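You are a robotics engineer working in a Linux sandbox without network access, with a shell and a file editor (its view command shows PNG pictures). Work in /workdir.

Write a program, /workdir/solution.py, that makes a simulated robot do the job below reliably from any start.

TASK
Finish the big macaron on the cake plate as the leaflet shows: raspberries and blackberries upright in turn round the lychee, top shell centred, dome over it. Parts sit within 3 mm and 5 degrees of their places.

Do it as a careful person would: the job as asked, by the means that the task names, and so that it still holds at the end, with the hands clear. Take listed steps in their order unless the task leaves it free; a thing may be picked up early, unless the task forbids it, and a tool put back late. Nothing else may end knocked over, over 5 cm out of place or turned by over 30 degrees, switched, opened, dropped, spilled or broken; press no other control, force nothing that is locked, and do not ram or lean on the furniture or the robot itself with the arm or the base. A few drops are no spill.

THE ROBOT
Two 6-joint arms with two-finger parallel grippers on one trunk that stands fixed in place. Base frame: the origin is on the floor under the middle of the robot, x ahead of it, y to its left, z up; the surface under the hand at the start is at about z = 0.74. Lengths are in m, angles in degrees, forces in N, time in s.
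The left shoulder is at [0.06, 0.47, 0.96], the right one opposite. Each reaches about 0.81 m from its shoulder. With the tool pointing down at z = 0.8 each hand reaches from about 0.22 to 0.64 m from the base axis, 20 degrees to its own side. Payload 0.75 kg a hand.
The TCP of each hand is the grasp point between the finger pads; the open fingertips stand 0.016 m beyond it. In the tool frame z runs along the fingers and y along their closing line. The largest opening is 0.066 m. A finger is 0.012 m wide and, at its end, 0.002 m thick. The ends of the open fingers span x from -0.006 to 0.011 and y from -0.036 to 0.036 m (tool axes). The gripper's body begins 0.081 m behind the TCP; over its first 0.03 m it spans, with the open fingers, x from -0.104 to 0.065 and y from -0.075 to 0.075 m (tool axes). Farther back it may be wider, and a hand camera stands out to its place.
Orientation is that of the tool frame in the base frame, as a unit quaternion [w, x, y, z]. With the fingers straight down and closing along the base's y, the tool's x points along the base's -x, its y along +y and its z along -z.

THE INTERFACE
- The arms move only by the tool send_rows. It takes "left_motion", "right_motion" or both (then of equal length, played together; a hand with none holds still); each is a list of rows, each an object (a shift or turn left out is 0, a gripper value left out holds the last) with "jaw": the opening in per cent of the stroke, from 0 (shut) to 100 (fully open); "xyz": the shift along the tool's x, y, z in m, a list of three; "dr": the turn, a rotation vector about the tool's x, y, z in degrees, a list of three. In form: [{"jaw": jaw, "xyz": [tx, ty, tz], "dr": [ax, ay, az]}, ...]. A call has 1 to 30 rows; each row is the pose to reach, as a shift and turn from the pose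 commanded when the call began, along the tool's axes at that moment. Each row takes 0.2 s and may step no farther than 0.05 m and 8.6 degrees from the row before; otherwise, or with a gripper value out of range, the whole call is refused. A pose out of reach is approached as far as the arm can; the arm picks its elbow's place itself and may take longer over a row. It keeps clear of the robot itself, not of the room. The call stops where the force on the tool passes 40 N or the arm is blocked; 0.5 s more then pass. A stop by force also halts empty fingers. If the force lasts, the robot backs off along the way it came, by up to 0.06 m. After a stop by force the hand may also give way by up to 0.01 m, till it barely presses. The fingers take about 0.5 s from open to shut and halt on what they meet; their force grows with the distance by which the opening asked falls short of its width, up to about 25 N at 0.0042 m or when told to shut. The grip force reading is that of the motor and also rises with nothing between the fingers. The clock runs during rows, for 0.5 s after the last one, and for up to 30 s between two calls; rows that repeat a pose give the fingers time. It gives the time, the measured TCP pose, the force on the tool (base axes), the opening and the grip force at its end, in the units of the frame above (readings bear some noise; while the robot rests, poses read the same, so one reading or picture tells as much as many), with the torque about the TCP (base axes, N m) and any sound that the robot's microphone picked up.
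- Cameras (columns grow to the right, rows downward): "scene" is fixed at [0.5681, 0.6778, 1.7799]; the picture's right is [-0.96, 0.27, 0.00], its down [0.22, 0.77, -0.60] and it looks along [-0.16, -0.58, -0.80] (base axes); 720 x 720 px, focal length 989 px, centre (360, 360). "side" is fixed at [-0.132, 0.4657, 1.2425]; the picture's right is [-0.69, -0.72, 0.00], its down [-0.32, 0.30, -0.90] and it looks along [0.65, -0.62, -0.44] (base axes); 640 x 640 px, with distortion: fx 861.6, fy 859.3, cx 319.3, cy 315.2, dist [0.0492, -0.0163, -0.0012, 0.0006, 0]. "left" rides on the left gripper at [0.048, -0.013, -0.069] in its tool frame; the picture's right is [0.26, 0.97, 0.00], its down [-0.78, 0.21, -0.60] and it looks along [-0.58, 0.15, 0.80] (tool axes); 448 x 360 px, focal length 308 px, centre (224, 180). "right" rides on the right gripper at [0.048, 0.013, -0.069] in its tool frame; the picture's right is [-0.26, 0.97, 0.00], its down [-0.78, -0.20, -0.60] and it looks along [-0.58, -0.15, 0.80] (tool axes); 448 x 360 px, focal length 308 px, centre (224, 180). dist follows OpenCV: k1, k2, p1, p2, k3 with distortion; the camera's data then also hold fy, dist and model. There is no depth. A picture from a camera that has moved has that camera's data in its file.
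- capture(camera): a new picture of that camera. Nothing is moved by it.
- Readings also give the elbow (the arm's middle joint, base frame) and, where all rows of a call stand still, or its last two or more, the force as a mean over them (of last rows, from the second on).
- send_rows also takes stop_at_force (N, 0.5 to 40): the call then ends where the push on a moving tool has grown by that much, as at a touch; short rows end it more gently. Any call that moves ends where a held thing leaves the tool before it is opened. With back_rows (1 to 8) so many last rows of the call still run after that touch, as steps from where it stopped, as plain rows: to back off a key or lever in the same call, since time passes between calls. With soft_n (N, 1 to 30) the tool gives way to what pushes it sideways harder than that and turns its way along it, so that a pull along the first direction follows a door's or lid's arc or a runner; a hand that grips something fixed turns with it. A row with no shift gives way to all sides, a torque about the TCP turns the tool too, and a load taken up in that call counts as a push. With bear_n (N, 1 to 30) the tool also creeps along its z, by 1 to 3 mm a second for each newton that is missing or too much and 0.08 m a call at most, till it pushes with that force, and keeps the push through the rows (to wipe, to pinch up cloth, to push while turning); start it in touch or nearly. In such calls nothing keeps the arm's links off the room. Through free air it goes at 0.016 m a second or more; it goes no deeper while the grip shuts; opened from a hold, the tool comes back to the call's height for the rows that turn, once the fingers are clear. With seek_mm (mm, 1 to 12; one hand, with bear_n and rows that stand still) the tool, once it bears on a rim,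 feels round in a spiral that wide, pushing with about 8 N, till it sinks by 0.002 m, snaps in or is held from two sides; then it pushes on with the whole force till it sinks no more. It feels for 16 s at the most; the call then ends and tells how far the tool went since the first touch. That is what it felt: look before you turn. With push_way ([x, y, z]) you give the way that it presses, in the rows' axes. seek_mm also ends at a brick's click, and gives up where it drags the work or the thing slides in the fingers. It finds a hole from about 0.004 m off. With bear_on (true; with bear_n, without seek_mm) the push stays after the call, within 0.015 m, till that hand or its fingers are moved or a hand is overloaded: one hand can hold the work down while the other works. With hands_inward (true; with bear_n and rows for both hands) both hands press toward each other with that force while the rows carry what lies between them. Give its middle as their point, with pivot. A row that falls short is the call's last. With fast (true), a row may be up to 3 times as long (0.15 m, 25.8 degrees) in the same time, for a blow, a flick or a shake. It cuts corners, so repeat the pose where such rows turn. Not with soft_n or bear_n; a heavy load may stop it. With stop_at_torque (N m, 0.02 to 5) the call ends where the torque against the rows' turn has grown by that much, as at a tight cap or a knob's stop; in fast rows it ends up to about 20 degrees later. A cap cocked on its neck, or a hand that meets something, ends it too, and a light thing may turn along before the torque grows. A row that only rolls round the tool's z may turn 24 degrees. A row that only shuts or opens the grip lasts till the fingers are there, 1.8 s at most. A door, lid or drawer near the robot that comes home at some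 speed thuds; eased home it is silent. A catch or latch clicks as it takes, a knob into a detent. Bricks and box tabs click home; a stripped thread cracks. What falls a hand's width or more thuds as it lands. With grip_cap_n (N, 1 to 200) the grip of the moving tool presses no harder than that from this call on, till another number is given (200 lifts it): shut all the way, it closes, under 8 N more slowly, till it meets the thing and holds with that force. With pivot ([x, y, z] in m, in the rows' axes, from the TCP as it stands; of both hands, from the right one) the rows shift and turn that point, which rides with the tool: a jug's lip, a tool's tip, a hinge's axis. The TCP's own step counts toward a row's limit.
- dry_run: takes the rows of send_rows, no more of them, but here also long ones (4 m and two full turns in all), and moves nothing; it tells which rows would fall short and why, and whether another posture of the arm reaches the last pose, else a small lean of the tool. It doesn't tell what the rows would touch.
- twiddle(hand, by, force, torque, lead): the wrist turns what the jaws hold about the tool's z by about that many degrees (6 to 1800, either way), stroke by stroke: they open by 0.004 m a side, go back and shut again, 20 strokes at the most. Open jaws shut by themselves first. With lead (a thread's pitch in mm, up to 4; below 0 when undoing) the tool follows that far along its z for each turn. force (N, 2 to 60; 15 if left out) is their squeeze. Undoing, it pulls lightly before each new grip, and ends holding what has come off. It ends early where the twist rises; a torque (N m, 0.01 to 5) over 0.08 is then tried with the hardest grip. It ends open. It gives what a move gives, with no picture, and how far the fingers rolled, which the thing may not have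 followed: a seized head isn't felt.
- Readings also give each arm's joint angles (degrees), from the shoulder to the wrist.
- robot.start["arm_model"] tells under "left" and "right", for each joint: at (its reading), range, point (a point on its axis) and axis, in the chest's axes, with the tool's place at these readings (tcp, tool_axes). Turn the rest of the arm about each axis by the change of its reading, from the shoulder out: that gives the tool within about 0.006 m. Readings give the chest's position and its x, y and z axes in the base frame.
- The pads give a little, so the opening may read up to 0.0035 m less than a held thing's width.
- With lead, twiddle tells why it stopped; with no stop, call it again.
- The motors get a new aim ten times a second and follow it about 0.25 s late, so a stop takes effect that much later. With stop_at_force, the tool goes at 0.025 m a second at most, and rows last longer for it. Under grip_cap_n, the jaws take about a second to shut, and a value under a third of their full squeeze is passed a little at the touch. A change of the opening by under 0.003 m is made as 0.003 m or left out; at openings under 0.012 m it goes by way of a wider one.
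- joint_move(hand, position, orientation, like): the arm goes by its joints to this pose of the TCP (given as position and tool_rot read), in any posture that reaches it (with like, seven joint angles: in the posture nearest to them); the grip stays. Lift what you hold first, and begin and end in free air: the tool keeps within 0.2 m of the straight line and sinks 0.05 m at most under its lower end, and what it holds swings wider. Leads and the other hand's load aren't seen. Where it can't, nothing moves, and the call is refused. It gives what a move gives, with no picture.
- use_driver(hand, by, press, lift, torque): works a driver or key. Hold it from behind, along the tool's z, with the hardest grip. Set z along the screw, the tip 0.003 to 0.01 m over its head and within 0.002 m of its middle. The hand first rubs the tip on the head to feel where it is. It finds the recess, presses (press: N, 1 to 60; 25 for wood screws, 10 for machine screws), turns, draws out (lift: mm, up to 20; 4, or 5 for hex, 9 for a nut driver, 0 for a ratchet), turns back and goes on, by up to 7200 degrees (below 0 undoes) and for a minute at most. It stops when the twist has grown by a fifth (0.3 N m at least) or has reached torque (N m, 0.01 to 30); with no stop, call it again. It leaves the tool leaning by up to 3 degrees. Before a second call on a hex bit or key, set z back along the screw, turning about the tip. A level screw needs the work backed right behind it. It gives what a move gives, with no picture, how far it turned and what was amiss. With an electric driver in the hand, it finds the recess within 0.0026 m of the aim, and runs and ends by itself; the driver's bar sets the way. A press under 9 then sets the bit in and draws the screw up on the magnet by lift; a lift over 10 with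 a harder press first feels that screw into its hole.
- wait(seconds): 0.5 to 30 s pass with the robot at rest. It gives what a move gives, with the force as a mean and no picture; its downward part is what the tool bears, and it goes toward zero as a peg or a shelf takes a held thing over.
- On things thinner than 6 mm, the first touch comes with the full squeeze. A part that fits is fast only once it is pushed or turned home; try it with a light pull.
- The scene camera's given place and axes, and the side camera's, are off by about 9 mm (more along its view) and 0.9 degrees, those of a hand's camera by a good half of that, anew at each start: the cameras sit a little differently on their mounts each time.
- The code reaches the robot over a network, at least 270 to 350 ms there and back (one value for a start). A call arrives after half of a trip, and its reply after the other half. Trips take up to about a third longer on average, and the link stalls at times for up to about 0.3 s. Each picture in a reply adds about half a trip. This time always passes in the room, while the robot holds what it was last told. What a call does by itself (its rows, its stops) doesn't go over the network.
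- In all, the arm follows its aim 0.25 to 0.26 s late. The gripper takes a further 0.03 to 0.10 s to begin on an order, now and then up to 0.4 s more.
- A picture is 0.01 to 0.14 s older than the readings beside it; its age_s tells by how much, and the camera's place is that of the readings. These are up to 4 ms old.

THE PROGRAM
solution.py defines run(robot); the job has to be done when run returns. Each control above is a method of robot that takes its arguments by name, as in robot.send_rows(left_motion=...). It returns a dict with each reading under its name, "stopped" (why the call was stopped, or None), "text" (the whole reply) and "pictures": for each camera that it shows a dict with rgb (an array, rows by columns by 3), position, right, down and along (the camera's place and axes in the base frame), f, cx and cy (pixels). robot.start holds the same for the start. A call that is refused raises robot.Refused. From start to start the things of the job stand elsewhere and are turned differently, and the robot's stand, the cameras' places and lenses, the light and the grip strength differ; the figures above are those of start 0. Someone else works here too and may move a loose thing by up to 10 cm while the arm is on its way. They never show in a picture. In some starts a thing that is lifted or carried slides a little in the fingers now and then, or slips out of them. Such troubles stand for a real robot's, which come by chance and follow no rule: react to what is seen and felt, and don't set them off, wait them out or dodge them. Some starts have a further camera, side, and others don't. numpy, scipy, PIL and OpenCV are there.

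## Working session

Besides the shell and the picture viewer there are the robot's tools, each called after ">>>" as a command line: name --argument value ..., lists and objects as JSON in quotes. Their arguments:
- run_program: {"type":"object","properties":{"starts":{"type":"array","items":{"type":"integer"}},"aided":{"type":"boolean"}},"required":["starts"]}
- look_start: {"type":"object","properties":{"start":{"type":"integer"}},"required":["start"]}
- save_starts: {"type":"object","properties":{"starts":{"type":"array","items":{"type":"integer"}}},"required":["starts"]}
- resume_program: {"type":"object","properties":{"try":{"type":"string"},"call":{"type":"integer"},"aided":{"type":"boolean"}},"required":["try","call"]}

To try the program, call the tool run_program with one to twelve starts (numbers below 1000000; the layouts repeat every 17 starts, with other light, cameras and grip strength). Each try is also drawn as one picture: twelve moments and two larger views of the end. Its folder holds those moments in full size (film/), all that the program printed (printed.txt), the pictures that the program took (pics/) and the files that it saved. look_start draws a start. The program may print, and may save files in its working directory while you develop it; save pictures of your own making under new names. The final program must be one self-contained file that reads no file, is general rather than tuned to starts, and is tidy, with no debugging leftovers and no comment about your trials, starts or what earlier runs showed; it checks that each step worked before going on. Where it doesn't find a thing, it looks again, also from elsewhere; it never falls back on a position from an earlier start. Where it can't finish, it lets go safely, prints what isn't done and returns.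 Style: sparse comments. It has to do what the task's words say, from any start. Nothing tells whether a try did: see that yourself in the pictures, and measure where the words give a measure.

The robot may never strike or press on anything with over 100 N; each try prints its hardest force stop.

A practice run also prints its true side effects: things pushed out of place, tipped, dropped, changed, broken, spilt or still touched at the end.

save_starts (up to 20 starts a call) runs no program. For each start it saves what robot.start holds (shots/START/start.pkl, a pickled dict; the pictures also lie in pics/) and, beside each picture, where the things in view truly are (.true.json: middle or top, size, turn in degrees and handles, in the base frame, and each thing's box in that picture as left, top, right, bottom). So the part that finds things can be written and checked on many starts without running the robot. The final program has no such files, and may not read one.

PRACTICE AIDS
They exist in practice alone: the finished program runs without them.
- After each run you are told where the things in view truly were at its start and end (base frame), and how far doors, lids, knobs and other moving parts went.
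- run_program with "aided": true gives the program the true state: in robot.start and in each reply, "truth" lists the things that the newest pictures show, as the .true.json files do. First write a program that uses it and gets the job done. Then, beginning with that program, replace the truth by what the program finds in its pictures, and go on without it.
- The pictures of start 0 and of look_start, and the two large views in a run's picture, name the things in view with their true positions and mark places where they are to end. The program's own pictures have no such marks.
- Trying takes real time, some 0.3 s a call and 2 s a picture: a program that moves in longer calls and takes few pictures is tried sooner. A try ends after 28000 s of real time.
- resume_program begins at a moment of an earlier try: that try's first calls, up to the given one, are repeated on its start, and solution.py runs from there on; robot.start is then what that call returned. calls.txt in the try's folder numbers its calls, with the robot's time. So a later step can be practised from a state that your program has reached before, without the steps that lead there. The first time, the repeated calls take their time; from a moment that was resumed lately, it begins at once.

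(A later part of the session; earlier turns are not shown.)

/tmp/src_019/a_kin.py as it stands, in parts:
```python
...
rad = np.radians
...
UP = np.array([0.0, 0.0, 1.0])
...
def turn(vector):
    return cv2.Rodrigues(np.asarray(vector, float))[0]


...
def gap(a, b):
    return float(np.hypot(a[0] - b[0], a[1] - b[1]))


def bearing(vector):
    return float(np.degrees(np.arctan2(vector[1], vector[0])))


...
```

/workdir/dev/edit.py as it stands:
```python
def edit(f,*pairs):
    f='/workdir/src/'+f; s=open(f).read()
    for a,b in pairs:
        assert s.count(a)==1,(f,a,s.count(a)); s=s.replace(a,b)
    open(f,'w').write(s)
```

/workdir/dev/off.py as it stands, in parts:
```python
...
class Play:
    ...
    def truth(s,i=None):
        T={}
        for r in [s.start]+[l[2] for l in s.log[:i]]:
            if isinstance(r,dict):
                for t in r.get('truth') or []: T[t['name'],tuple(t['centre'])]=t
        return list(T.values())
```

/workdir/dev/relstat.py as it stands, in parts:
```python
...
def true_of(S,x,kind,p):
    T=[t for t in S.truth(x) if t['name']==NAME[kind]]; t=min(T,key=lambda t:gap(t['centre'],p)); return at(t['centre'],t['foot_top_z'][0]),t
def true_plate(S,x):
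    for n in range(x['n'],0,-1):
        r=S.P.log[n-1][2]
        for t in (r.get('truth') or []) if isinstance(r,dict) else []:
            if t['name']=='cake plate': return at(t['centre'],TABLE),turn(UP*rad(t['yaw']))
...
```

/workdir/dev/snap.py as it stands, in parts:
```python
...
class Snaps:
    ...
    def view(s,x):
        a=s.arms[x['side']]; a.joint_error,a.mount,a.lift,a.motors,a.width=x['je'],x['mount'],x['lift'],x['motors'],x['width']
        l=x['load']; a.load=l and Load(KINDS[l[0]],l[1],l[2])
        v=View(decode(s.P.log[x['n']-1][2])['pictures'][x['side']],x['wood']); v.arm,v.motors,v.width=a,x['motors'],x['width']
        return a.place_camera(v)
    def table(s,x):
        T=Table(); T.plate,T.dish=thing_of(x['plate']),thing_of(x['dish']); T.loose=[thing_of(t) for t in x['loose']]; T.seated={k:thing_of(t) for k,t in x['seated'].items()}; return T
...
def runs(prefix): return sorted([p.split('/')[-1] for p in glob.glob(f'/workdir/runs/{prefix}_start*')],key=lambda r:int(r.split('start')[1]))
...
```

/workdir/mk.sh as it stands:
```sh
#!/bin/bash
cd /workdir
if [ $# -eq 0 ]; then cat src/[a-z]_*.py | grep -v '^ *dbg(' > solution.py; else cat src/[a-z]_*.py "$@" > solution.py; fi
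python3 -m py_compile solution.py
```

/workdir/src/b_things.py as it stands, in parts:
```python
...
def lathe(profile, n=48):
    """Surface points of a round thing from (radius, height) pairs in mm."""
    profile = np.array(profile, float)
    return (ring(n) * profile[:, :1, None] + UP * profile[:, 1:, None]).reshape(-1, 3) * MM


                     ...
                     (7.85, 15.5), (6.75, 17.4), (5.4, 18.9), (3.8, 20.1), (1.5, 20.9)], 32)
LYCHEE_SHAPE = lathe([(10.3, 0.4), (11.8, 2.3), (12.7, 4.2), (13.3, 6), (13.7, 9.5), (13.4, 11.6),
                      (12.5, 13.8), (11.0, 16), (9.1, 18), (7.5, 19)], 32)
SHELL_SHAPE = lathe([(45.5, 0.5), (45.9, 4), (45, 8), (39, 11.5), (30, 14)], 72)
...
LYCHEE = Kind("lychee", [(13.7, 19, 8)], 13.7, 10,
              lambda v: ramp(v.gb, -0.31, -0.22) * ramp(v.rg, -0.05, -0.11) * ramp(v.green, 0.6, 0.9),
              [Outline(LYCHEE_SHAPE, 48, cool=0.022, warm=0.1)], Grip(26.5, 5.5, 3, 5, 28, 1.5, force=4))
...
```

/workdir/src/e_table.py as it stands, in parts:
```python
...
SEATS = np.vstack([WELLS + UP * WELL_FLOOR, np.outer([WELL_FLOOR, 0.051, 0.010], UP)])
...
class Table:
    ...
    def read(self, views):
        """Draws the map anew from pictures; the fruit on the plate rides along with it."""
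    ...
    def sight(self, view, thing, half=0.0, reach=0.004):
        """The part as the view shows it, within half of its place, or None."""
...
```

View /tmp/a.png

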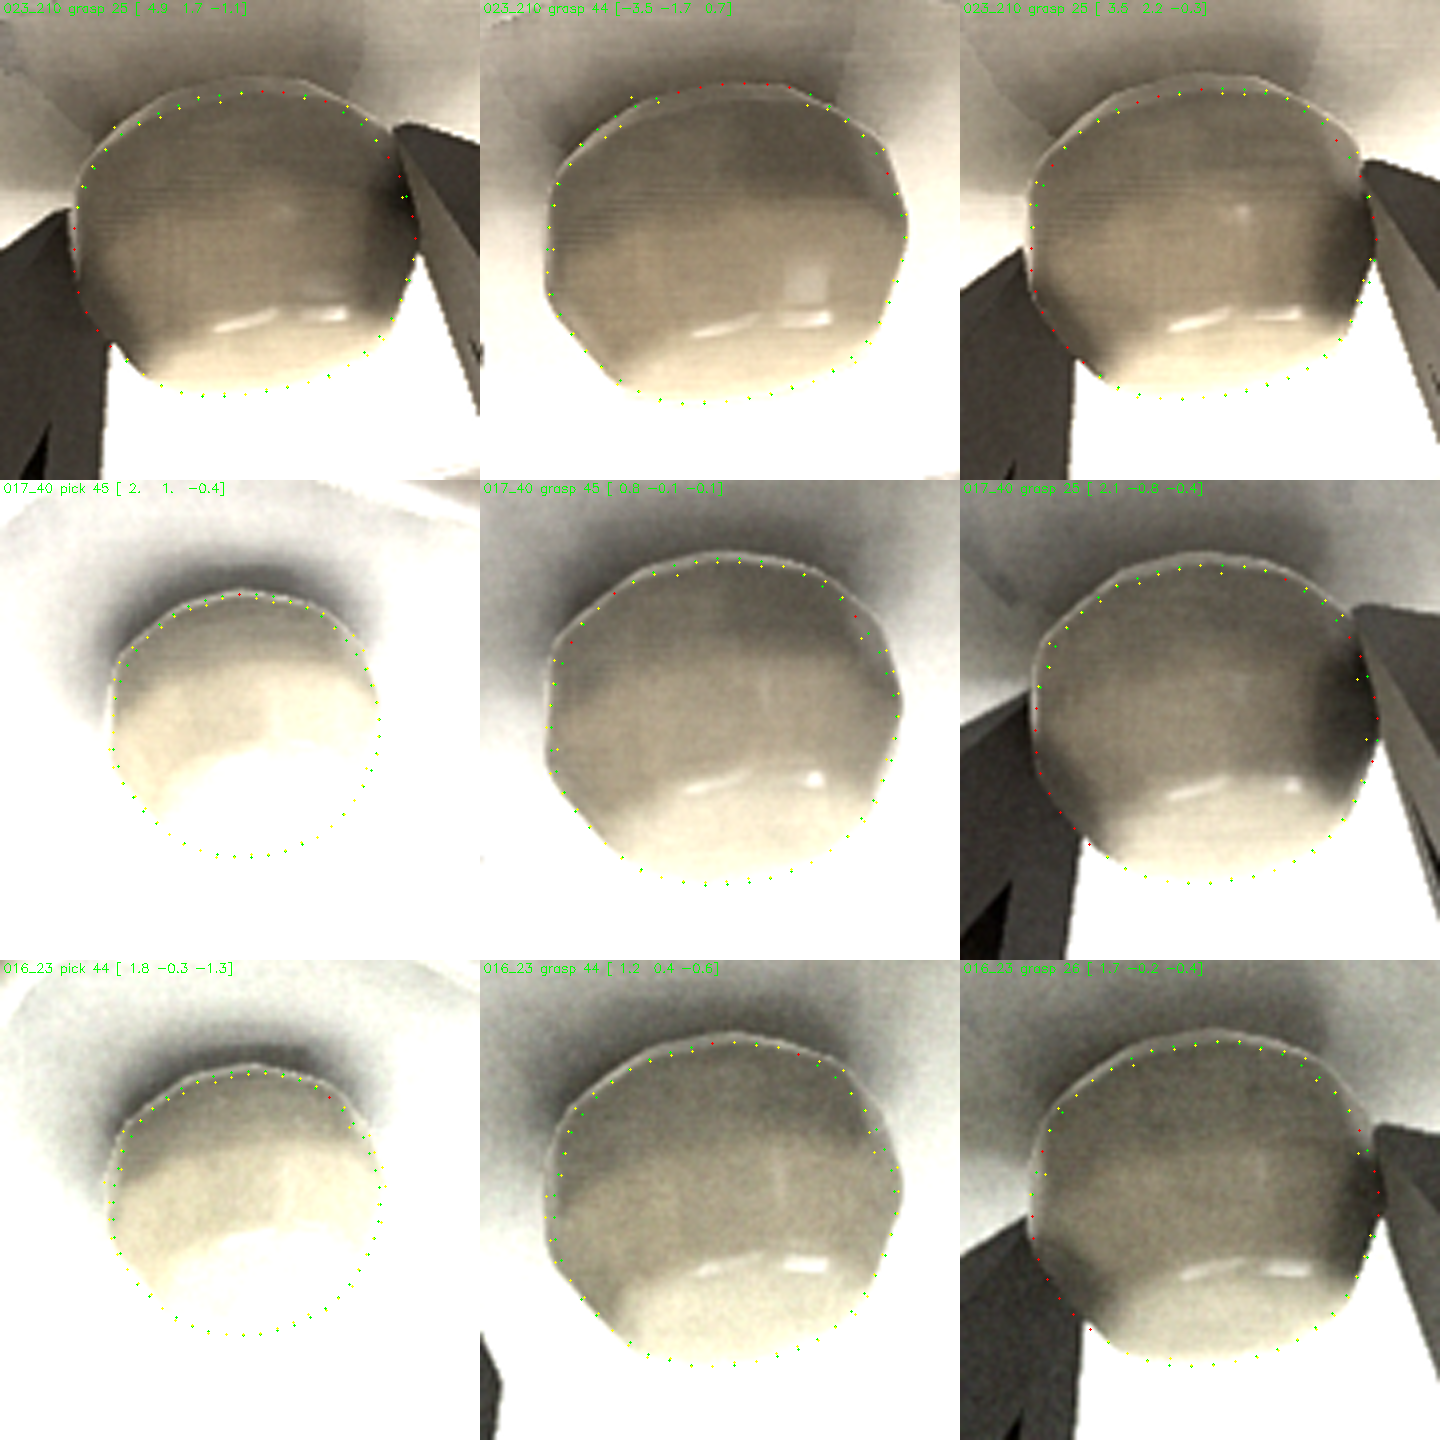

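```bash
cd /workdir; cat > dev/lych3.py <<'E'
exec(open('/workdir/dev/relstat.py').read().split("if __name__")[0])
from multiprocessing import Pool
dbg=lambda *a:None
BASE=np.array([(10.3, 0.4), (11.8, 2.3), (12.7, 4.2), (13.3, 6), (13.7, 9.5), (13.4, 11.6),(12.5, 13.8), (11.0, 16), (9.1, 18), (7.5, 19)])
N=np.array([(.4,-.9),(.85,-.5),(.93,-.37),(.98,-.2),(1,0),(.96,.27),(.88,.47),(.78,.63),(.6,.8),(.25,.97)])
def shape(b,s,t): return lathe(BASE-N*np.interp(BASE[:,1],[4,9.5,15],[b,s,t])[:,None],32)
VAR=[(0,0,0),(.4,0,0),(.7,0,0),(.4,.2,0),(.7,.2,0),(.7,.35,0),(.5,.3,.2),(.5,.5,.5),(1,.3,0)]
def one(run):
    S=Snaps(run); out=[]
    for x in S.P.d['rels']:
        if x['seat'] is None or x['kind']!='lychee': continue
        p,R=x['tool']; est=x['est']; Y=turn(UP*rad(bearing(-R[:,0]))); tilt=np.degrees(np.arccos(-R[2,2]))
        err=np.full(3,np.nan)
        if S.truth(x):
            tr,t=true_of(S,x,x['kind'],est); tp,tR=true_plate(S,x)
            e_tr=min((tr-tp-tR@SEATS[k] for k in range(9)),key=norm); err=Y.T@(e_tr-(est-x['target']))*1e3
        g=[s for s in S.snaps if s['n']<x['n'] and s['tag']=='grasp'][-2:]; h=[s for s in S.snaps if s['n']<x['n'] and s['tag']=='pick'][-1]
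        p1,R1=g[1]['tool']; Y1=turn(UP*rad(bearing(-R1[:,0])))
        fin=p1+R1@(R.T@(est+UP*LYCHEE.middle-p))-UP*LYCHEE.middle
        views=[(S.view(y),S.table(y)) for y in (h,*g)]; res=[]
        for var in VAR:
            LYCHEE.outlines[0].points=shape(*var); r=[]; t=None
            for i,(v,T) in enumerate(views):
                u=min((u for u in T.loose if u.kind is LYCHEE),key=lambda u:gap(u.p,p1))
                if t is not None: u.p=t.p
                if i==2: a=R1[:,1]; u.p=u.p+a*(a@(p1-u.p))
                t=T.sight(v,u,(.015,0,0)[i],(.004,.004,.0013)[i]) or T.sight(v,u) or u
                r.append(Y1.T@(t.p-fin)*1e3)
            res.append(r)
        out.append((tilt,err,np.array(res)))
    return out
rows=sum(Pool(8).map(one,sum((runs(p) for p in sys.argv[1:]),[])),[])
tilt=np.array([r[0] for r in rows]); err=np.array([r[1] for r in rows]); X=np.array([r[2] for r in rows]); ok=np.isfinite(err[:,0])
for i,var in enumerate(VAR):
    print(var)
    for lo,hi in ((0,19),(19,28),(28,60)):
        m=(tilt>=lo)&(tilt<hi); e=(err-X[:,i,2])[m&ok]; d=(X[:,i,2]-X[:,i,1])[m]; h=(X[:,i,0]-X[:,i,1])[m]
        print('   ',lo,hi,'true-closed',e.mean(0).round(2),e.std(0).round(2),'closed-open %.2f+-%.2f hover-open %.2f+-%.2f'%(d[:,0].mean(),d[:,0].std(),h[:,0].mean(),h[:,0].std()), 'shift %.2f'%X[m,i,2,0].mean())
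E
time python3 dev/lych3.py 015 016 017 018 019 020 021 023
```

```text
(0, 0, 0)
    0 19 true-closed [-0.19 -0.16 -0.35] [0.89 0.52 0.87] closed-open 0.60+-0.75 hover-open 0.22+-0.46 shift -0.01
    19 28 true-closed [-0.97  0.09  0.09] [0.53 0.43 0.67] closed-open 0.97+-0.75 hover-open -0.11+-0.75 shift 0.06
    28 60 true-closed [-3.67  0.43  0.35] [0.54 0.55 0.06] closed-open 1.89+-1.16 hover-open 0.11+-0.78 shift 0.04
(0.4, 0, 0)
    0 19 true-closed [ 0.72 -0.15 -1.04] [0.8  0.54 0.84] closed-open 0.30+-0.69 hover-open 0.39+-0.48 shift -0.90
    19 28 true-closed [ 0.12  0.06 -0.5 ] [0.54 0.43 0.66] closed-open 0.75+-0.70 hover-open 0.01+-0.71 shift -0.93
    28 60 true-closed [-2.28  0.1  -0.06] [0.4  0.52 0.03] closed-open 1.65+-0.88 hover-open 0.39+-0.51 shift -1.34
(0.7, 0, 0)
    0 19 true-closed [ 1.37 -0.18 -1.58] [0.79 0.6  0.87] closed-open 0.11+-0.59 hover-open 0.58+-0.50 shift -1.57
    19 28 true-closed [ 0.98  0.02 -0.97] [0.58 0.48 0.65] closed-open 0.47+-0.76 hover-open 0.11+-0.75 shift -1.76
    28 60 true-closed [-1.24 -0.05 -0.41] [0.21 0.72 0.11] closed-open 1.33+-0.72 hover-open 0.61+-0.46 shift -2.45
(0.4, 0.2, 0)
    0 19 true-closed [ 0.79 -0.12 -1.16] [0.81 0.51 0.88] closed-open 0.51+-0.73 hover-open 0.51+-0.46 shift -1.00
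    19 28 true-closed [ 0.22  0.06 -0.57] [0.54 0.42 0.65] closed-open 0.95+-0.72 hover-open 0.07+-0.67 shift -1.02
    28 60 true-closed [-2.46  0.27  0.02] [0.31 0.59 0.06] closed-open 1.72+-0.84 hover-open 0.31+-0.52 shift -1.37
(0.7, 0.2, 0)
    0 19 true-closed [ 1.5  -0.09 -1.74] [0.76 0.53 0.87] closed-open 0.27+-0.68 hover-open 0.64+-0.46 shift -1.68
    19 28 true-closed [ 1.03  0.01 -1.01] [0.53 0.49 0.65] closed-open 0.71+-0.76 hover-open 0.19+-0.71 shift -1.85
    28 60 true-closed [-1.35 -0.03 -0.37] [0.09 0.77 0.16] closed-open 1.52+-0.72 hover-open 0.57+-0.51 shift -2.41
(0.7, 0.35, 0)
    0 19 true-closed [ 1.54 -0.08 -1.77] [0.77 0.52 0.86] closed-open 0.40+-0.74 hover-open 0.69+-0.44 shift -1.74
    19 28 true-closed [ 1.14  0.01 -1.09] [0.54 0.5  0.65] closed-open 0.88+-0.72 hover-open 0.21+-0.71 shift -1.91
    28 60 true-closed [-1.33 -0.01 -0.37] [0.09 0.76 0.16] closed-open 1.41+-0.55 hover-open 0.41+-0.30 shift -2.46
(0.5, 0.3, 0.2)
    0 19 true-closed [ 1.37 -0.11 -1.9 ] [0.81 0.55 0.87] closed-open 0.40+-0.73 hover-open 0.72+-0.46 shift -1.57
    19 28 true-closed [ 0.96  0.04 -1.23] [0.51 0.49 0.65] closed-open 0.87+-0.70 hover-open 0.36+-0.68 shift -1.76
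    28 60 true-closed [-1.35  0.08 -0.62] [0.47 0.65 0.02] closed-open 1.61+-0.86 hover-open 0.52+-0.52 shift -2.31
(0.5, 0.5, 0.5)
    0 19 true-closed [ 1.92 -0.04 -2.79] [0.8  0.57 0.91] closed-open 0.39+-0.72 hover-open 0.99+-0.41 shift -2.12
    19 28 true-closed [ 1.71 -0.   -2.03] [0.46 0.59 0.64] closed-open 0.76+-0.83 hover-open 0.72+-0.70 shift -2.66
    28 60 true-closed [-0.36 -0.15 -1.35] [0.61 0.61 0.02] closed-open 1.69+-1.04 hover-open 0.77+-0.63 shift -3.16
(1, 0.3, 0)
    0 19 true-closed [ 2.22 -0.04 -2.29] [0.69 0.63 0.9 ] closed-open 0.11+-0.71 hover-open 0.84+-0.44 shift -2.42
    19 28 true-closed [ 1.92 -0.02 -1.52] [0.52 0.61 0.63] closed-open 0.56+-0.65 hover-open 0.27+-0.72 shift -2.67
    28 60 true-closed [-0.5  -0.16 -0.66] [0.08 0.76 0.19] closed-open 1.52+-0.75 hover-open 0.67+-0.52 shift -3.31
real	0m8.374s
user	0m14.831s
sys	0m1.392s
```

```bash
cd /workdir; python3 - <<'E'
s=open('dev/lych3.py').read()
a=s.index('def shape'); b=s.index('def one')
s=s[:a]+'''def shape(r,z,t=0,u=0): return lathe([(r,z)]+[p for p in BASE.tolist()[:-2] if p[1]>z+1]+[(9.1+u,18-t/2),(7.5+u,19-t)],32)
VAR=[(10.3,.4),(11,1.2),(11.4,1.7),(11.7,2.0),(11.8,2.3),(11.2,1.7),(11.2,1.4,.5,.5),(11,1.2,.8,.8)]
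'''+s[b:]
open('dev/lych3.py','w').write(s)
E
python3 dev/lych3.py 015 016 017 018 019 020 021 023
```

```text
(10.3, 0.4)
    0 19 true-closed [-0.19 -0.16 -0.35] [0.89 0.52 0.87] closed-open 0.60+-0.75 hover-open 0.22+-0.46 shift -0.01
    19 28 true-closed [-0.97  0.09  0.09] [0.53 0.43 0.67] closed-open 0.97+-0.75 hover-open -0.11+-0.75 shift 0.06
    28 60 true-closed [-3.67  0.43  0.35] [0.54 0.55 0.06] closed-open 1.89+-1.16 hover-open 0.11+-0.78 shift 0.04
(11, 1.2)
    0 19 true-closed [-0.18 -0.16 -0.35] [0.89 0.52 0.86] closed-open 0.58+-0.73 hover-open 0.22+-0.46 shift -0.01
    19 28 true-closed [-0.93  0.08  0.07] [0.51 0.43 0.65] closed-open 0.96+-0.76 hover-open -0.14+-0.72 shift 0.10
    28 60 true-closed [-3.06  0.3   0.18] [0.59 0.59 0.06] closed-open 1.57+-0.75 hover-open 0.14+-0.47 shift -0.48
(11.4, 1.7)
    0 19 true-closed [-0.16 -0.18 -0.37] [0.91 0.52 0.87] closed-open 0.58+-0.77 hover-open 0.23+-0.46 shift -0.05
    19 28 true-closed [-0.84  0.06  0.03] [0.49 0.43 0.65] closed-open 0.84+-0.78 hover-open -0.12+-0.70 shift -0.07
    28 60 true-closed [-2.65  0.2   0.07] [0.66 0.57 0.06] closed-open 1.40+-0.53 hover-open 0.28+-0.40 shift -0.97
(11.7, 2.0)
    0 19 true-closed [-0.28 -0.17 -0.29] [0.92 0.53 0.91] closed-open 0.62+-0.77 hover-open 0.19+-0.46 shift 0.08
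    19 28 true-closed [-0.93  0.08  0.09] [0.49 0.43 0.65] closed-open 0.92+-0.71 hover-open -0.14+-0.69 shift 0.12
    28 60 true-closed [-2.58  0.21  0.06] [0.63 0.56 0.04] closed-open 1.28+-0.55 hover-open 0.24+-0.46 shift -1.03
(11.8, 2.3)
    0 19 true-closed [-0.18 -0.15 -0.35] [0.89 0.53 0.87] closed-open 0.59+-0.75 hover-open 0.23+-0.46 shift -0.02
    19 28 true-closed [-0.63  0.07 -0.07] [0.48 0.43 0.66] closed-open 0.76+-0.69 hover-open -0.07+-0.65 shift -0.22
    28 60 true-closed [-2.08  0.1  -0.1 ] [0.64 0.52 0.03] closed-open 1.24+-0.56 hover-open 0.35+-0.46 shift -1.51
(11.2, 1.7)
    0 19 true-closed [ 0.05 -0.15 -0.51] [0.84 0.58 0.82] closed-open 0.50+-0.76 hover-open 0.30+-0.45 shift -0.25
    19 28 true-closed [-0.47  0.05 -0.17] [0.49 0.42 0.65] closed-open 0.77+-0.71 hover-open -0.04+-0.67 shift -0.41
    28 60 true-closed [-2.3   0.11 -0.04] [0.59 0.6  0.01] closed-open 1.45+-0.58 hover-open 0.40+-0.39 shift -1.34
(11.2, 1.4, 0.5, 0.5)
    0 19 true-closed [-0.28 -0.18 -0.15] [0.93 0.54 0.89] closed-open 0.67+-0.75 hover-open 0.19+-0.48 shift 0.07
    19 28 true-closed [-1.12  0.1   0.27] [0.54 0.44 0.66] closed-open 0.98+-0.81 hover-open -0.23+-0.73 shift 0.20
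    28 60 true-closed [-2.66  0.21 -0.09] [0.61 0.6  0.04] closed-open 1.38+-0.78 hover-open 0.42+-0.57 shift -0.95
(11, 1.2, 0.8, 0.8)
    0 19 true-closed [-0.43 -0.17  0.09] [0.93 0.56 0.91] closed-open 0.77+-0.75 hover-open 0.15+-0.49 shift 0.22
    19 28 true-closed [-1.22  0.11  0.4 ] [0.55 0.45 0.67] closed-open 1.10+-0.74 hover-open -0.26+-0.73 shift 0.37
    28 60 true-closed [-2.82  0.33 -0.07] [0.62 0.56 0.04] closed-open 1.32+-0.65 hover-open 0.41+-0.62 shift -0.91
```

```bash
cd /workdir; sed -i 's/^VAR=.*/VAR=[(11.8,2.7),(12,3),(11.8,3),(12.2,3.3),(12.0,3.3)]/; s/p\[1\]>z+1/p[1]>z+.8/' dev/lych3.py; python3 dev/lych3.py 015 016 017 018 019 020 021 023
```

```text
(11.8, 2.7)
    0 19 true-closed [ 0.11 -0.19 -0.55] [0.84 0.55 0.82] closed-open 0.49+-0.75 hover-open 0.32+-0.43 shift -0.30
    19 28 true-closed [ 0.02  0.06 -0.4 ] [0.46 0.43 0.67] closed-open 0.62+-0.64 hover-open 0.12+-0.61 shift -0.83
    28 60 true-closed [-0.89 -0.1  -0.49] [0.47 0.43 0.03] closed-open 0.98+-0.59 hover-open 0.52+-0.37 shift -2.58
(12, 3)
    0 19 true-closed [ 0.14 -0.14 -0.57] [0.84 0.58 0.82] closed-open 0.47+-0.73 hover-open 0.33+-0.44 shift -0.32
    19 28 true-closed [ 0.11  0.03 -0.46] [0.47 0.46 0.67] closed-open 0.60+-0.62 hover-open 0.17+-0.61 shift -0.93
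    28 60 true-closed [-0.6  -0.14 -0.57] [0.53 0.4  0.01] closed-open 0.95+-0.59 hover-open 0.58+-0.35 shift -2.84
(11.8, 3)
    0 19 true-closed [ 0.29 -0.18 -0.68] [0.84 0.58 0.79] closed-open 0.43+-0.72 hover-open 0.38+-0.45 shift -0.45
    19 28 true-closed [ 0.46  0.03 -0.65] [0.49 0.51 0.71] closed-open 0.50+-0.60 hover-open 0.26+-0.63 shift -1.28
    28 60 true-closed [-0.17 -0.27 -0.73] [0.55 0.48 0.03] closed-open 0.85+-0.60 hover-open 0.60+-0.37 shift -3.24
(12.2, 3.3)
    0 19 true-closed [ 0.14 -0.12 -0.57] [0.86 0.6  0.83] closed-open 0.48+-0.74 hover-open 0.34+-0.44 shift -0.32
    19 28 true-closed [ 0.26  0.08 -0.52] [0.52 0.44 0.69] closed-open 0.55+-0.64 hover-open 0.23+-0.62 shift -1.05
    28 60 true-closed [-0.36 -0.14 -0.65] [0.62 0.4  0.01] closed-open 0.89+-0.60 hover-open 0.63+-0.34 shift -3.10
(12.0, 3.3)
    0 19 true-closed [ 0.3  -0.16 -0.68] [0.83 0.57 0.79] closed-open 0.42+-0.72 hover-open 0.39+-0.44 shift -0.46
    19 28 true-closed [ 0.61  0.04 -0.72] [0.49 0.5  0.72] closed-open 0.44+-0.62 hover-open 0.31+-0.64 shift -1.41
    28 60 true-closed [ 0.06 -0.23 -0.82] [0.77 0.35 0.06] closed-open 0.77+-0.53 hover-open 0.66+-0.36 shift -3.54
```

```bash
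cd /workdir; python3 - <<'E'
exec(open('dev/edit.py').read())
edit('b_things.py',('''LYCHEE_SHAPE = lathe([(10.3, 0.4), (11.8, 2.3), (12.7, 4.2), (13.3, 6), (13.7, 9.5), (13.4, 11.6),
                      (12.5, 13.8), (11.0, 16), (9.1, 18), (7.5, 19)], 32)''','''LYCHEE_SHAPE = lathe([(12, 3), (12.7, 4.2), (13.3, 6), (13.7, 9.5), (13.4, 11.6), (12.5, 13.8), (11, 16),
                      (9.1, 18), (7.5, 19)], 32)'''))
E
grep -n -B8 -A3 "TROUBLE" runs/023_start74/dbg.txt | cut -c1-260; grep -n -B4 -A3 "TROUBLE" runs/023_start203/dbg.txt | cut -c1-260
```

```text
43-[86 235s]  down [0.5386 0.0644 5.3598] 4.567 
44-[89 239s]  plate [ 0.57    0.0293 -0.4265] 0.1331 0.2652 0.8161
45-[89 239s]  outline raspberry None 0 0 0 None
46-[89 239s]  pattern raspberry [-0.3391 -0.4458 -0.8493] 0.01096 0.9878 0.61533797 0.9807
47-[89 239s]   sits 1 raspberry 1.435 0.01096
48-[89 239s] plan 7.927 left raspberry [0.5149 0.2159 0.744 ] 0 pick [  1.537 -65.176  38.      0.018] put [  1.394 -48.802  38.      0.007] seat 3 [ 0.5319 -0.0693  0.7701]
49-[93 257s]  outline raspberry None 0 1 0.04167 None
50-[93 257s]  pattern raspberry [ 0.  0. 10.] 0 0 0 0.4726
51:[93 257s] TROUBLE the raspberry isn't where it was
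52-[110 293s] leaflet 0.41732582 (array([ 0.7003, -0.0665,  0.74  ]), 1.0)
53-[110 293s] map [('top ', [328, -273, 743]), ('dome', [580, -371, 740]), ('rasp', [464, 219, 744]), ('rasp', [460, 168, 744]), ('rasp', [535, 193, 744]), ('blac', [508, 114, 744]), ('blac', [566, 212, 744]), ('blac', [562, 161, 744]), ('blac', [558, 110, 744
54-[113 306s] leaflet 0.41732582 (array([ 0.7003, -0.0665,  0.74  ]), 1.0)
--
350-[437 1117s]  outline top shell [-2.7767 -1.0097 -0.0553] -0.05446 1 0.8036 1
351-[437 1117s]   sits 9 top shell 2.567 0.8334
352-[439 1120s]  plate [ 0.4923 -0.4239 -0.2531] 0.2902 0.4188 0.9701
353-[439 1120s]  outline top shell [ 0.1572 -0.1348  0.1408] 0.1418 1 0.8125 1
354-[439 1120s]   sits 9 top shell 2.453 0.8832
355-[441 1123s]  plate [-0.0056 -0.0546 -1.0348] 0.7404 0.4188 0.9701
356-[441 1123s]  outline top shell [ 0.1687  0.0969 -0.2939] -0.2936 1 0.8661 1
357-[441 1123s]   sits 9 top shell 2.262 0.5019
358:[441 1123s] TROUBLE unseated 9
359-[441 1123s]  outline top shell [-0.0001  0.     -0.0006] -0.0003313 1 0.8661 1
360-[441 1123s] TRUTH 
361-[441 1123s] plan 1.577 right top shell [ 0.5481 -0.0951  0.7897] 1 pick [ 0.254 37.516 17.     0.018] put [ 0.323 37.446 17.     0.012] seat 9 [ 0.5502 -0.0944  0.7899]
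248-[306 731s]  down [-0.1217  0.4697  2.7785] 1.5 
249-[309 734s]  outline lychee [ 0.6293 -0.2861 -0.7739] -1.893 1 0.9375 0.9786
250-[309 734s] plan 2.556 right lychee [0.372  0.0913 0.7432] 0 pick [ 1.133 60.922 17.     0.018] put [ 0.423 54.187 17.     0.005] seat 8 [ 0.5028 -0.0686  0.7701]
251-[313 750s]  outline lychee None 0 1 0 None
252:[313 750s] TROUBLE the lychee isn't where it was
253-[332 791s] leaflet 0.41504022 (array([ 0.6663, -0.0549,  0.74  ]), 8.0)
254-[332 791s] map [('top ', [284, -91, 743]), ('dome', [415, -329, 740]), ('lych', [413, 139, 744]), ('rasp', [475, -52, 770]), ('rasp', [519, -41, 770]), ('rasp', [486, -95, 770]), ('rasp', [529, -85, 770]), ('blac', [494, -37, 770]), ('blac', [472, -75, 770
255-[335 801s] leaflet 0.41494212 (array([ 0.6663, -0.0549,  0.74  ]), 8.0)
```

```bash
cd /workdir; cat src/a_kin.py src/c_x_berry.py; ./mk.sh; python3 -m pyflakes solution.py 2>&1 | head; awk 'length>120{print FILENAME": "FNR": "length}' solution.py; wc solution.py
```

```text
"""Finishes the berry macaron: berries, lychee, top shell and dome, guided by the hand cameras."""
import copy
import functools
import itertools
from collections import namedtuple

import cv2
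import numpy as np
from scipy.ndimage import map_coordinates
from scipy.optimize import least_squares
from scipy.spatial.transform import Rotation

rad = np.radians
norm = np.linalg.norm
MM = 1e-3
UP = np.array([0.0, 0.0, 1.0])
JOINTS = [0, 1, 3, 4, 5, 6]


def turn(vector):
    return cv2.Rodrigues(np.asarray(vector, float))[0]


def turn_of(matrix):
    return cv2.Rodrigues(np.asarray(matrix, float))[0].ravel()


def tidy(matrix):
    u, _, v = np.linalg.svd(np.asarray(matrix, float))
    return u @ v


def wrap(value, period=360.0):
    return (value + period / 2) % period - period / 2


def ring(n, phase=0.0):
    a = phase + np.arange(n) * 2 * np.pi / n
    return np.stack([np.cos(a), np.sin(a), 0 * a], 1)


def at(xy, z):
    return np.array([xy[0], xy[1], z])


def gap(a, b):
    return float(np.hypot(a[0] - b[0], a[1] - b[1]))


def bearing(vector):
    return float(np.degrees(np.arctan2(vector[1], vector[0])))


def angle(a, b):
    """Degrees between two unit vectors."""
    return float(np.degrees(np.arccos(np.clip(a @ b, -1, 1))))


def facing(yaw, tilt=0.0):
    """Tool axes with a level closing line; the fingertips lean towards yaw by tilt."""
    return turn([0, 0, rad(yaw)]) @ turn([0, -rad(tilt), 0]) @ np.diag([-1.0, 1.0, -1.0])


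class Chain:
    """Kinematics of one arm."""

    def __init__(self, start, side):
        model = start["arm_model"][side]
        origin, axes = np.array(start["chest position"]), np.array(start["chest axes"]).T
        self.home = rad(model["at"])[JOINTS]
        self.limits = rad(model["range"])[JOINTS]
        self.points = np.array(model["point"])[JOINTS] @ axes.T + origin
        self.axes = np.array(model["axis"])[JOINTS] @ axes.T
        self.axes /= norm(self.axes, axis=1)[:, None]
        self.p = axes @ np.array(model["tcp"]) + origin
        self.R = tidy(axes @ np.array(model["tool_axes"]).T)
        self.shoulder = self.points[1]

    def frames(self, q):
        R, t, points, axes = np.eye(3), np.zeros(3), [], []
        for point, axis, change in zip(self.points, self.axes, q - self.home):
            points.append(R @ point + t)
            axes.append(R @ axis)
            R = R @ turn(axis * change)
            t = points[-1] - R @ point
        return R @ self.p + t, R @ self.R, np.array(points), np.array(axes)

    def pose(self, q):
        return self.frames(q)[:2]

    def jacobian(self, q):
        p, R, points, axes = self.frames(q)
        return p, R, np.vstack([np.cross(axes, p - points).T, axes.T])

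    def seed(self, p, R):
        """Closed-form joint angles with the elbow up, or None out of reach."""
        elbow, wrist = self.points[2], self.points[4]
        was, now = wrist - self.shoulder, p + R @ self.R.T @ (wrist - self.p) - self.shoulder
        a, b = norm(elbow - self.shoulder), norm(wrist - elbow)
        if not abs(a - b) + 0.02 < norm(now) < a + b - 0.002:
            return None

        def angles(w):
            d = norm(w)
            return np.array([rad(bearing(w)) * np.sign(self.axes[0, 2]),
                             -np.arcsin(w[2] / d) - np.arccos((a * a + d * d - b * b) / (2 * a * d)),
                             -np.arccos((a * a + b * b - d * d) / (2 * a * b))])

        q = self.home.copy()
        q[:3] += wrap(angles(now) - angles(was), 2 * np.pi)
        axes = self.frames(q)[3]
        along, across = axes[3] * np.sign(self.axes[3] @ (wrist - elbow)), axes[4]
        below = np.cross(across, along)
        q[3] -= np.arctan2(R[:, 2] @ across, R[:, 2] @ below) * np.sign(np.cross(across, below) @ axes[3])
        q[4] = np.arccos(np.clip(R[:, 2] @ along, -1, 1))
        _, reached, _, axes = self.frames(q)
        q[5] = wrap(q[5] + turn_of(R @ reached.T) @ axes[5], 2 * np.pi)
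        return q

    def solve(self, p, R, q):
        q = q.copy()
        for _ in range(30):
            pp, RR, J = self.jacobian(q)
            error = np.r_[p - pp, turn_of(R @ RR.T)]
            if np.abs(error).max() < 2e-5:
                return q
            step = np.linalg.solve(J.T @ J + 1e-7 * np.eye(6), J.T @ error)
            q += step / max(1.0, np.abs(step).max() / 0.3)
        return None


# A berry's drupelets about its centre, ring by ring: count, phase, radius and height in mm.
DRUPELETS = np.vstack([ring(count, phase * np.pi / count) * radius + UP * (height - 10)
                       for count, phase, radius, height in ((5, 1, 2.6, 18.8), (9, 0, 5.1, 16.2), (11, 1, 6.6, 13.3),
                                                            (12, 0, 7.1, 9.6), (12, 1, 6.9, 6.0), (10, 0, 5.6, 2.5))])
DRUPELET = 2.35
SPOTS = np.linspace(-16, 16, 97, dtype=np.float32)
CORE = np.s_[12:-12:2, 12:-12:2]


def detail(image, mask, blur):
    """The fine pattern of an image within a mask."""
    mask = np.atleast_3d(np.float32(mask))
    fine, coarse = (np.atleast_3d(cv2.GaussianBlur(np.atleast_3d(np.float32(image)) * mask, (0, 0), s))
                    / np.atleast_3d(cv2.GaussianBlur(mask, (0, 0), s) + 1e-4) for s in (blur, 3.5))
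    return np.squeeze((fine - coarse) * mask)


def draw_berry(R, shift, distance):
    """Shadings of a berry seen along z on the grid of SPOTS, and the inside of its silhouette."""
    centres = DRUPELETS @ R.T
    centres = np.float32(centres[centres[:, 2] < 3.5] + shift)
    x, y = ((SPOTS[:, None] * (1 + centres[:, 2] / distance) - centres[:, k]) / DRUPELET for k in (0, 1))
    z = np.sqrt(np.maximum((1 - x * x) - (y * y)[:, None], 0))
    nearest = ((z > 0) * (99 - centres[:, 2] + DRUPELET * z)).argmax(-1)
    rows, columns = np.indices(nearest.shape)
    z = z[rows, columns, nearest]
    x, y = x[columns, nearest] * (z > 0), y[rows, nearest] * (z > 0)
    inside = cv2.erode(cv2.dilate(np.uint8(z > 0), np.ones((3, 3))), np.ones((7, 7))) > 0
    peak = np.square(z * z)
    return np.dstack([peak * peak, np.square(1 - z) * (1 - z), z, x, y, x * peak, y * peak]), inside


@functools.cache
def berry_gallery(count=700):
    """A berry drawn from all sides: its turns, its patterns and their masks."""
    turns = [turn([np.arccos(1 - (2 * k + 1) / count), 0, 0]) @ turn(UP * 2.39996 * k) for k in range(count)]
    drawn = (draw_berry(R, np.zeros(3), 115) for R in turns)
    patterns, masks = zip(*[(detail(shadings[..., 0] + 2.5 * shadings[..., 1], inside, 1.1)[CORE].ravel(),
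                             inside[CORE].ravel()) for shadings, inside in drawn])
    return np.array(turns), np.array(patterns), np.float32(masks)


class BerryPatch:
    """The picture round a berry, from which its pose is read by the pattern of its drupelets."""

    def __init__(self, view, centre):
        self.centre, self.distance = centre, norm(centre - view.p) / MM
        along = (centre - view.p) / norm(centre - view.p)
        right = np.cross(view.R[:, 1], along)
        self.axes = tidy(np.array([right, np.cross(along, right), along]).T)
        uv = view.project(centre + (SPOTS[:, None] * self.axes[:, 0] + SPOTS[:, None, None] * self.axes[:, 1]) * MM)
        light = np.log(view.sample(view.green, uv, 1) + 0.03)
        self.shown = (view.sample(view.hidden, uv, 1) < 0.01) & (light < np.median(light[33:64, 33:64]) + 0.9)
        pattern = detail(light, self.shown, 0.6)
        self.pattern = pattern / (np.sqrt(cv2.GaussianBlur(pattern ** 2, (0, 0), 5)) + 0.02)

    def guesses(self, reach, allow):
        """Turns and shifts in the patch's axes at which the gallery fits, the best first."""
        turns, patterns, masks = berry_gallery()
        n = min(6, int(reach / MM * 1.5))
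        steps = [(i, j) for i in range(-n, n + 1) for j in range(-n, n + 1) if i * i + j * j <= n * n + 1]
        guesses, chosen = [], []
        for roll in range(0, 360, 8):
            spin = turn(UP * rad(roll))
            allowed = np.flatnonzero(allow(self.axes @ spin @ turns))
            if not len(allowed):
                continue
            turned = cv2.warpAffine(self.pattern, cv2.getRotationMatrix2D((48, 48), roll, 1), self.pattern.shape)
            cuts = np.array([np.roll(turned, (-2 * j, -2 * i), (0, 1))[CORE].ravel() for i, j in steps])
            scores = cuts @ patterns[allowed].T
            scores /= np.sqrt((cuts ** 2 @ masks[allowed].T + 1) * (patterns[allowed] ** 2).sum(1))
            for k in np.argsort(-scores.max(0))[:3]:
                shift = spin @ [*steps[scores[:, k].argmax()], 0] / 1.5
                guesses.append((scores[:, k].max(), spin @ turns[allowed[k]], shift))
        for _, turned, shift in sorted(guesses, key=lambda guess: -guess[0]):
            if len(chosen) < 14 and all(norm(turn_of(turned @ other.T)) > 0.2 for other, _ in chosen):
                chosen.append((turned, shift))
        return chosen

    def refine(self, turned, shift, axes, rounds):
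        """Improves a guess by shifts and turns about the axes; support is how much of the pattern it explains."""
        nudges = np.vstack([np.c_[np.diag([0.25, 0.25, 3]), np.zeros((3, 3))], np.c_[0 * axes, 0.035 * axes]])
        for left in range(rounds, -1, -1):
            shadings, inside = draw_berry(turned, shift, self.distance)
            mask = inside & self.shown
            if mask.sum() < 500:
                return Match(self.centre, np.eye(3))
            shadings, seen = detail(shadings, mask, 1.1)[mask], detail(self.pattern, mask, 0.3)[mask]
            weights = np.linalg.lstsq(shadings, seen, rcond=None)[0]
            miss = seen - shadings @ weights
            if left:
                more, less = (np.dstack([draw_berry(turn(x[3:]) @ turned, shift + x[:3], self.distance)[0] @ weights
                                         for x in way * nudges]) for way in (1, -1))
                J = detail(more - less, mask, 1.1)[mask] / 2
                step = np.linalg.solve(J.T @ J + np.diag(1 + 10 * nudges[:, 2]), J.T @ miss) @ nudges
                turned, shift = turn(step[3:]) @ turned, shift + step[:3]
        R = self.axes @ turned
        return Match(self.centre + (self.axes @ shift - R[:, 2] * 10) * MM, R, mask.sum() / inside.sum(),
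                     1 - miss.var() / (seen.var() + 1e-9))

    def best(self, guesses, axes, count):
        guesses = sorted(guesses, key=lambda guess: -self.refine(*guess, axes, 0).support)[:count]
        return max([self.refine(*guess, axes, 2) for guess in guesses], default=Match(self.centre, np.eye(3)),
                   key=lambda match: match.support * match.seen ** 0.5)

    def pose(self, reach, known):
        """The berry within reach of the patch's middle: upright or as known, unless another pose fits clearly better."""
        up, guesses = self.axes[2], []
        for turned, shift in self.guesses(reach, lambda turns: turns[:, 2, 2] > np.cos(rad(8))):
            righting = turn(np.cross(turned[:, 2], up))
            guesses.append((righting @ turned, shift + 7 * (righting[:, 2] - UP)))
        likely = self.best(guesses, up[None], 2)
        if angle(known[:, 2], UP) > 8:
            same = self.refine(self.axes.T @ known, np.zeros(3), np.eye(3), 4)
            likely = max(likely, same, key=lambda match: match.support)
        if likely.support > 0.5:
            return likely
        leaning = self.best(self.guesses(reach, lambda turns: turns[:, 2, 2] < np.cos(rad(8))), np.eye(3), 3)
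        lead = leaning.support * min(1.0, leaning.seen / (likely.seen + 1e-6)) - likely.support
        if lead < 0.06 or angle(leaning.R[:, 2], likely.R[:, 2]) < 8:
            return likely
        return leaning if lead > 0.14 else Match(self.centre, np.eye(3))


python3.13: No module named pyflakes
solution.py: 564: 121
solution.py: 800: 122
solution.py: 835: 124
solution.py: 969: 122
solution.py: 1021: 125
solution.py: 1034: 122
solution.py: 1066: 121
solution.py: 1139: 124
solution.py: 1279: 123
solution.py: 1288: 124
solution.py: 1347: 122
solution.py: 1354: 122
solution.py: 1581: 121
solution.py: 1648: 121
solution.py: 1665: 127
solution.py: 1713: 127
solution.py: 1714: 128
 1820 11880 95516 solution.py
```

```bash
cd /workdir; cat > dev/lint.py <<'E'
import ast,re,collections
s=open('/workdir/solution.py').read(); t=ast.parse(s)
loads=collections.Counter(n.id for n in ast.walk(t) if isinstance(n,ast.Name) and isinstance(n.ctx,ast.Load))
attrs=collections.Counter(n.attr for n in ast.walk(t) if isinstance(n,ast.Attribute) and isinstance(n.ctx,ast.Load))
for n in t.body:
    names=[n.name] if isinstance(n,(ast.FunctionDef,ast.ClassDef)) else [m.id for m in ast.walk(n) if isinstance(m,ast.Name) and isinstance(m.ctx,ast.Store)] if isinstance(n,ast.Assign) else [a.asname or a.name for a in n.names] if isinstance(n,(ast.Import,ast.ImportFrom)) else []
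    for m in names:
        if not loads[m]: print('unused global',m)
    if isinstance(n,ast.ClassDef):
        for f in n.body:
            if isinstance(f,ast.FunctionDef) and not attrs[f.name] and f.name!='__init__': print('unused method',n.name,f.name)
for n in ast.walk(t):
    if isinstance(n,ast.Attribute) and isinstance(n.ctx,ast.Store) and not attrs[n.attr]: print('unused attr',n.attr,n.lineno)
    if isinstance(n,ast.FunctionDef):
        L={m.id for m in ast.walk(n) if isinstance(m,ast.Name) and isinstance(m.ctx,ast.Load)}
        for v in {m.id for m in ast.walk(n) if isinstance(m,ast.Name) and isinstance(m.ctx,ast.Store)}|{a.arg for a in n.args.args}:
            if v not in L and v not in('_','self'): print('unused local',n.name,v)
for i,l in enumerate(s.split('\n'),1):
    if len(l)>120 or l!=l.rstrip(): print(i,l)
print('blank runs',len(re.findall(r'\n{4,}',s)), 'dbg' in s, 'TAP' in s)
E
python3 dev/lint.py
```

```text
unused global run
564         """The berry within reach of the patch's middle: upright or as known, unless another pose fits clearly better."""
800         corners = np.array([np.add(start, np.multiply(way, t)) for start, way, _, _ in FINGER_LINES[1:] for t in (0, 66)])
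835         mount = max((np.r_[shift, 0, 0, 0] * MOUNT_SPREAD for shift in itertools.product(np.arange(-4, 5) * 0.8, repeat=3)),
969         return self.plate.p[2] + (WELL_FLOOR + 0.002 if self.on_cream(p) else 0.017 if self.on_plate(p, 0.062) else 0.010)
1021             colours = (ramp(view.rg + view.gb, -0.22, -0.12) * ramp(np.abs(view.rg), 0.16, 0.1) * ramp(view.green, 0.3, 0.5),
1034             score = cv2.blur(turned, (3, int(LEAFLET_WIDTH / FIELD_STEP)), borderType=cv2.BORDER_CONSTANT) * LEAFLET_WIDTH
1066         match = kind in LIDS and self.plate and self.fit_lid(view, kind, self.plate.p, PLATE.radius + kind.radius + 0.01)
1139             match = max((view.fit(kind.outlines, start.base(), R, reach, reach, lean) for start in starts), key=Match.merit)
1279                     second = self.leg(thing, Thing(thing.kind, place.p), goals, total - first.cost) if first.arm else first
1288         places = [place for cost in {place.cost for place in places} for place in [p for p in places if p.cost == cost][:6]]
1347         for tilt, back, aside, rise in itertools.product({leg.put.tilt, 0}, (0, 0.04, 0.08), (0, -0.05, 0.05), (0, 0.03)):
1354                 merit = trial.shows(self.table.plate.points()).mean() - 1.5 * norm(shift) - abs(tilt - leg.put.tilt) / 300
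1581         fits = [view.fit(DOME.outlines, pose.base(), pose.R, 0.004, 0.006, 6, others=[v for v in views if v is not view])
1648                      for slide in (0, 0.003, 0.006)), key=lambda match: match.merit() - 15 * norm(match.p - held.base()))
1665         if first and any(gap(match.p, goal.p) < 0.022 for kind in FRUIT for match in view.find(kind, goal.p, 0.03, goal.p[2])):
1713                 leg = planner.righting_leg(part) if part.lies() else planner.leg(part, part, planner.resting_places(part)[:20])
1714         neighbours = [(gap(part.p, stray.p), k) for k, part in table.seated.items() for stray in table.strays() if stray.lies()]
blank runs 1 False False
```

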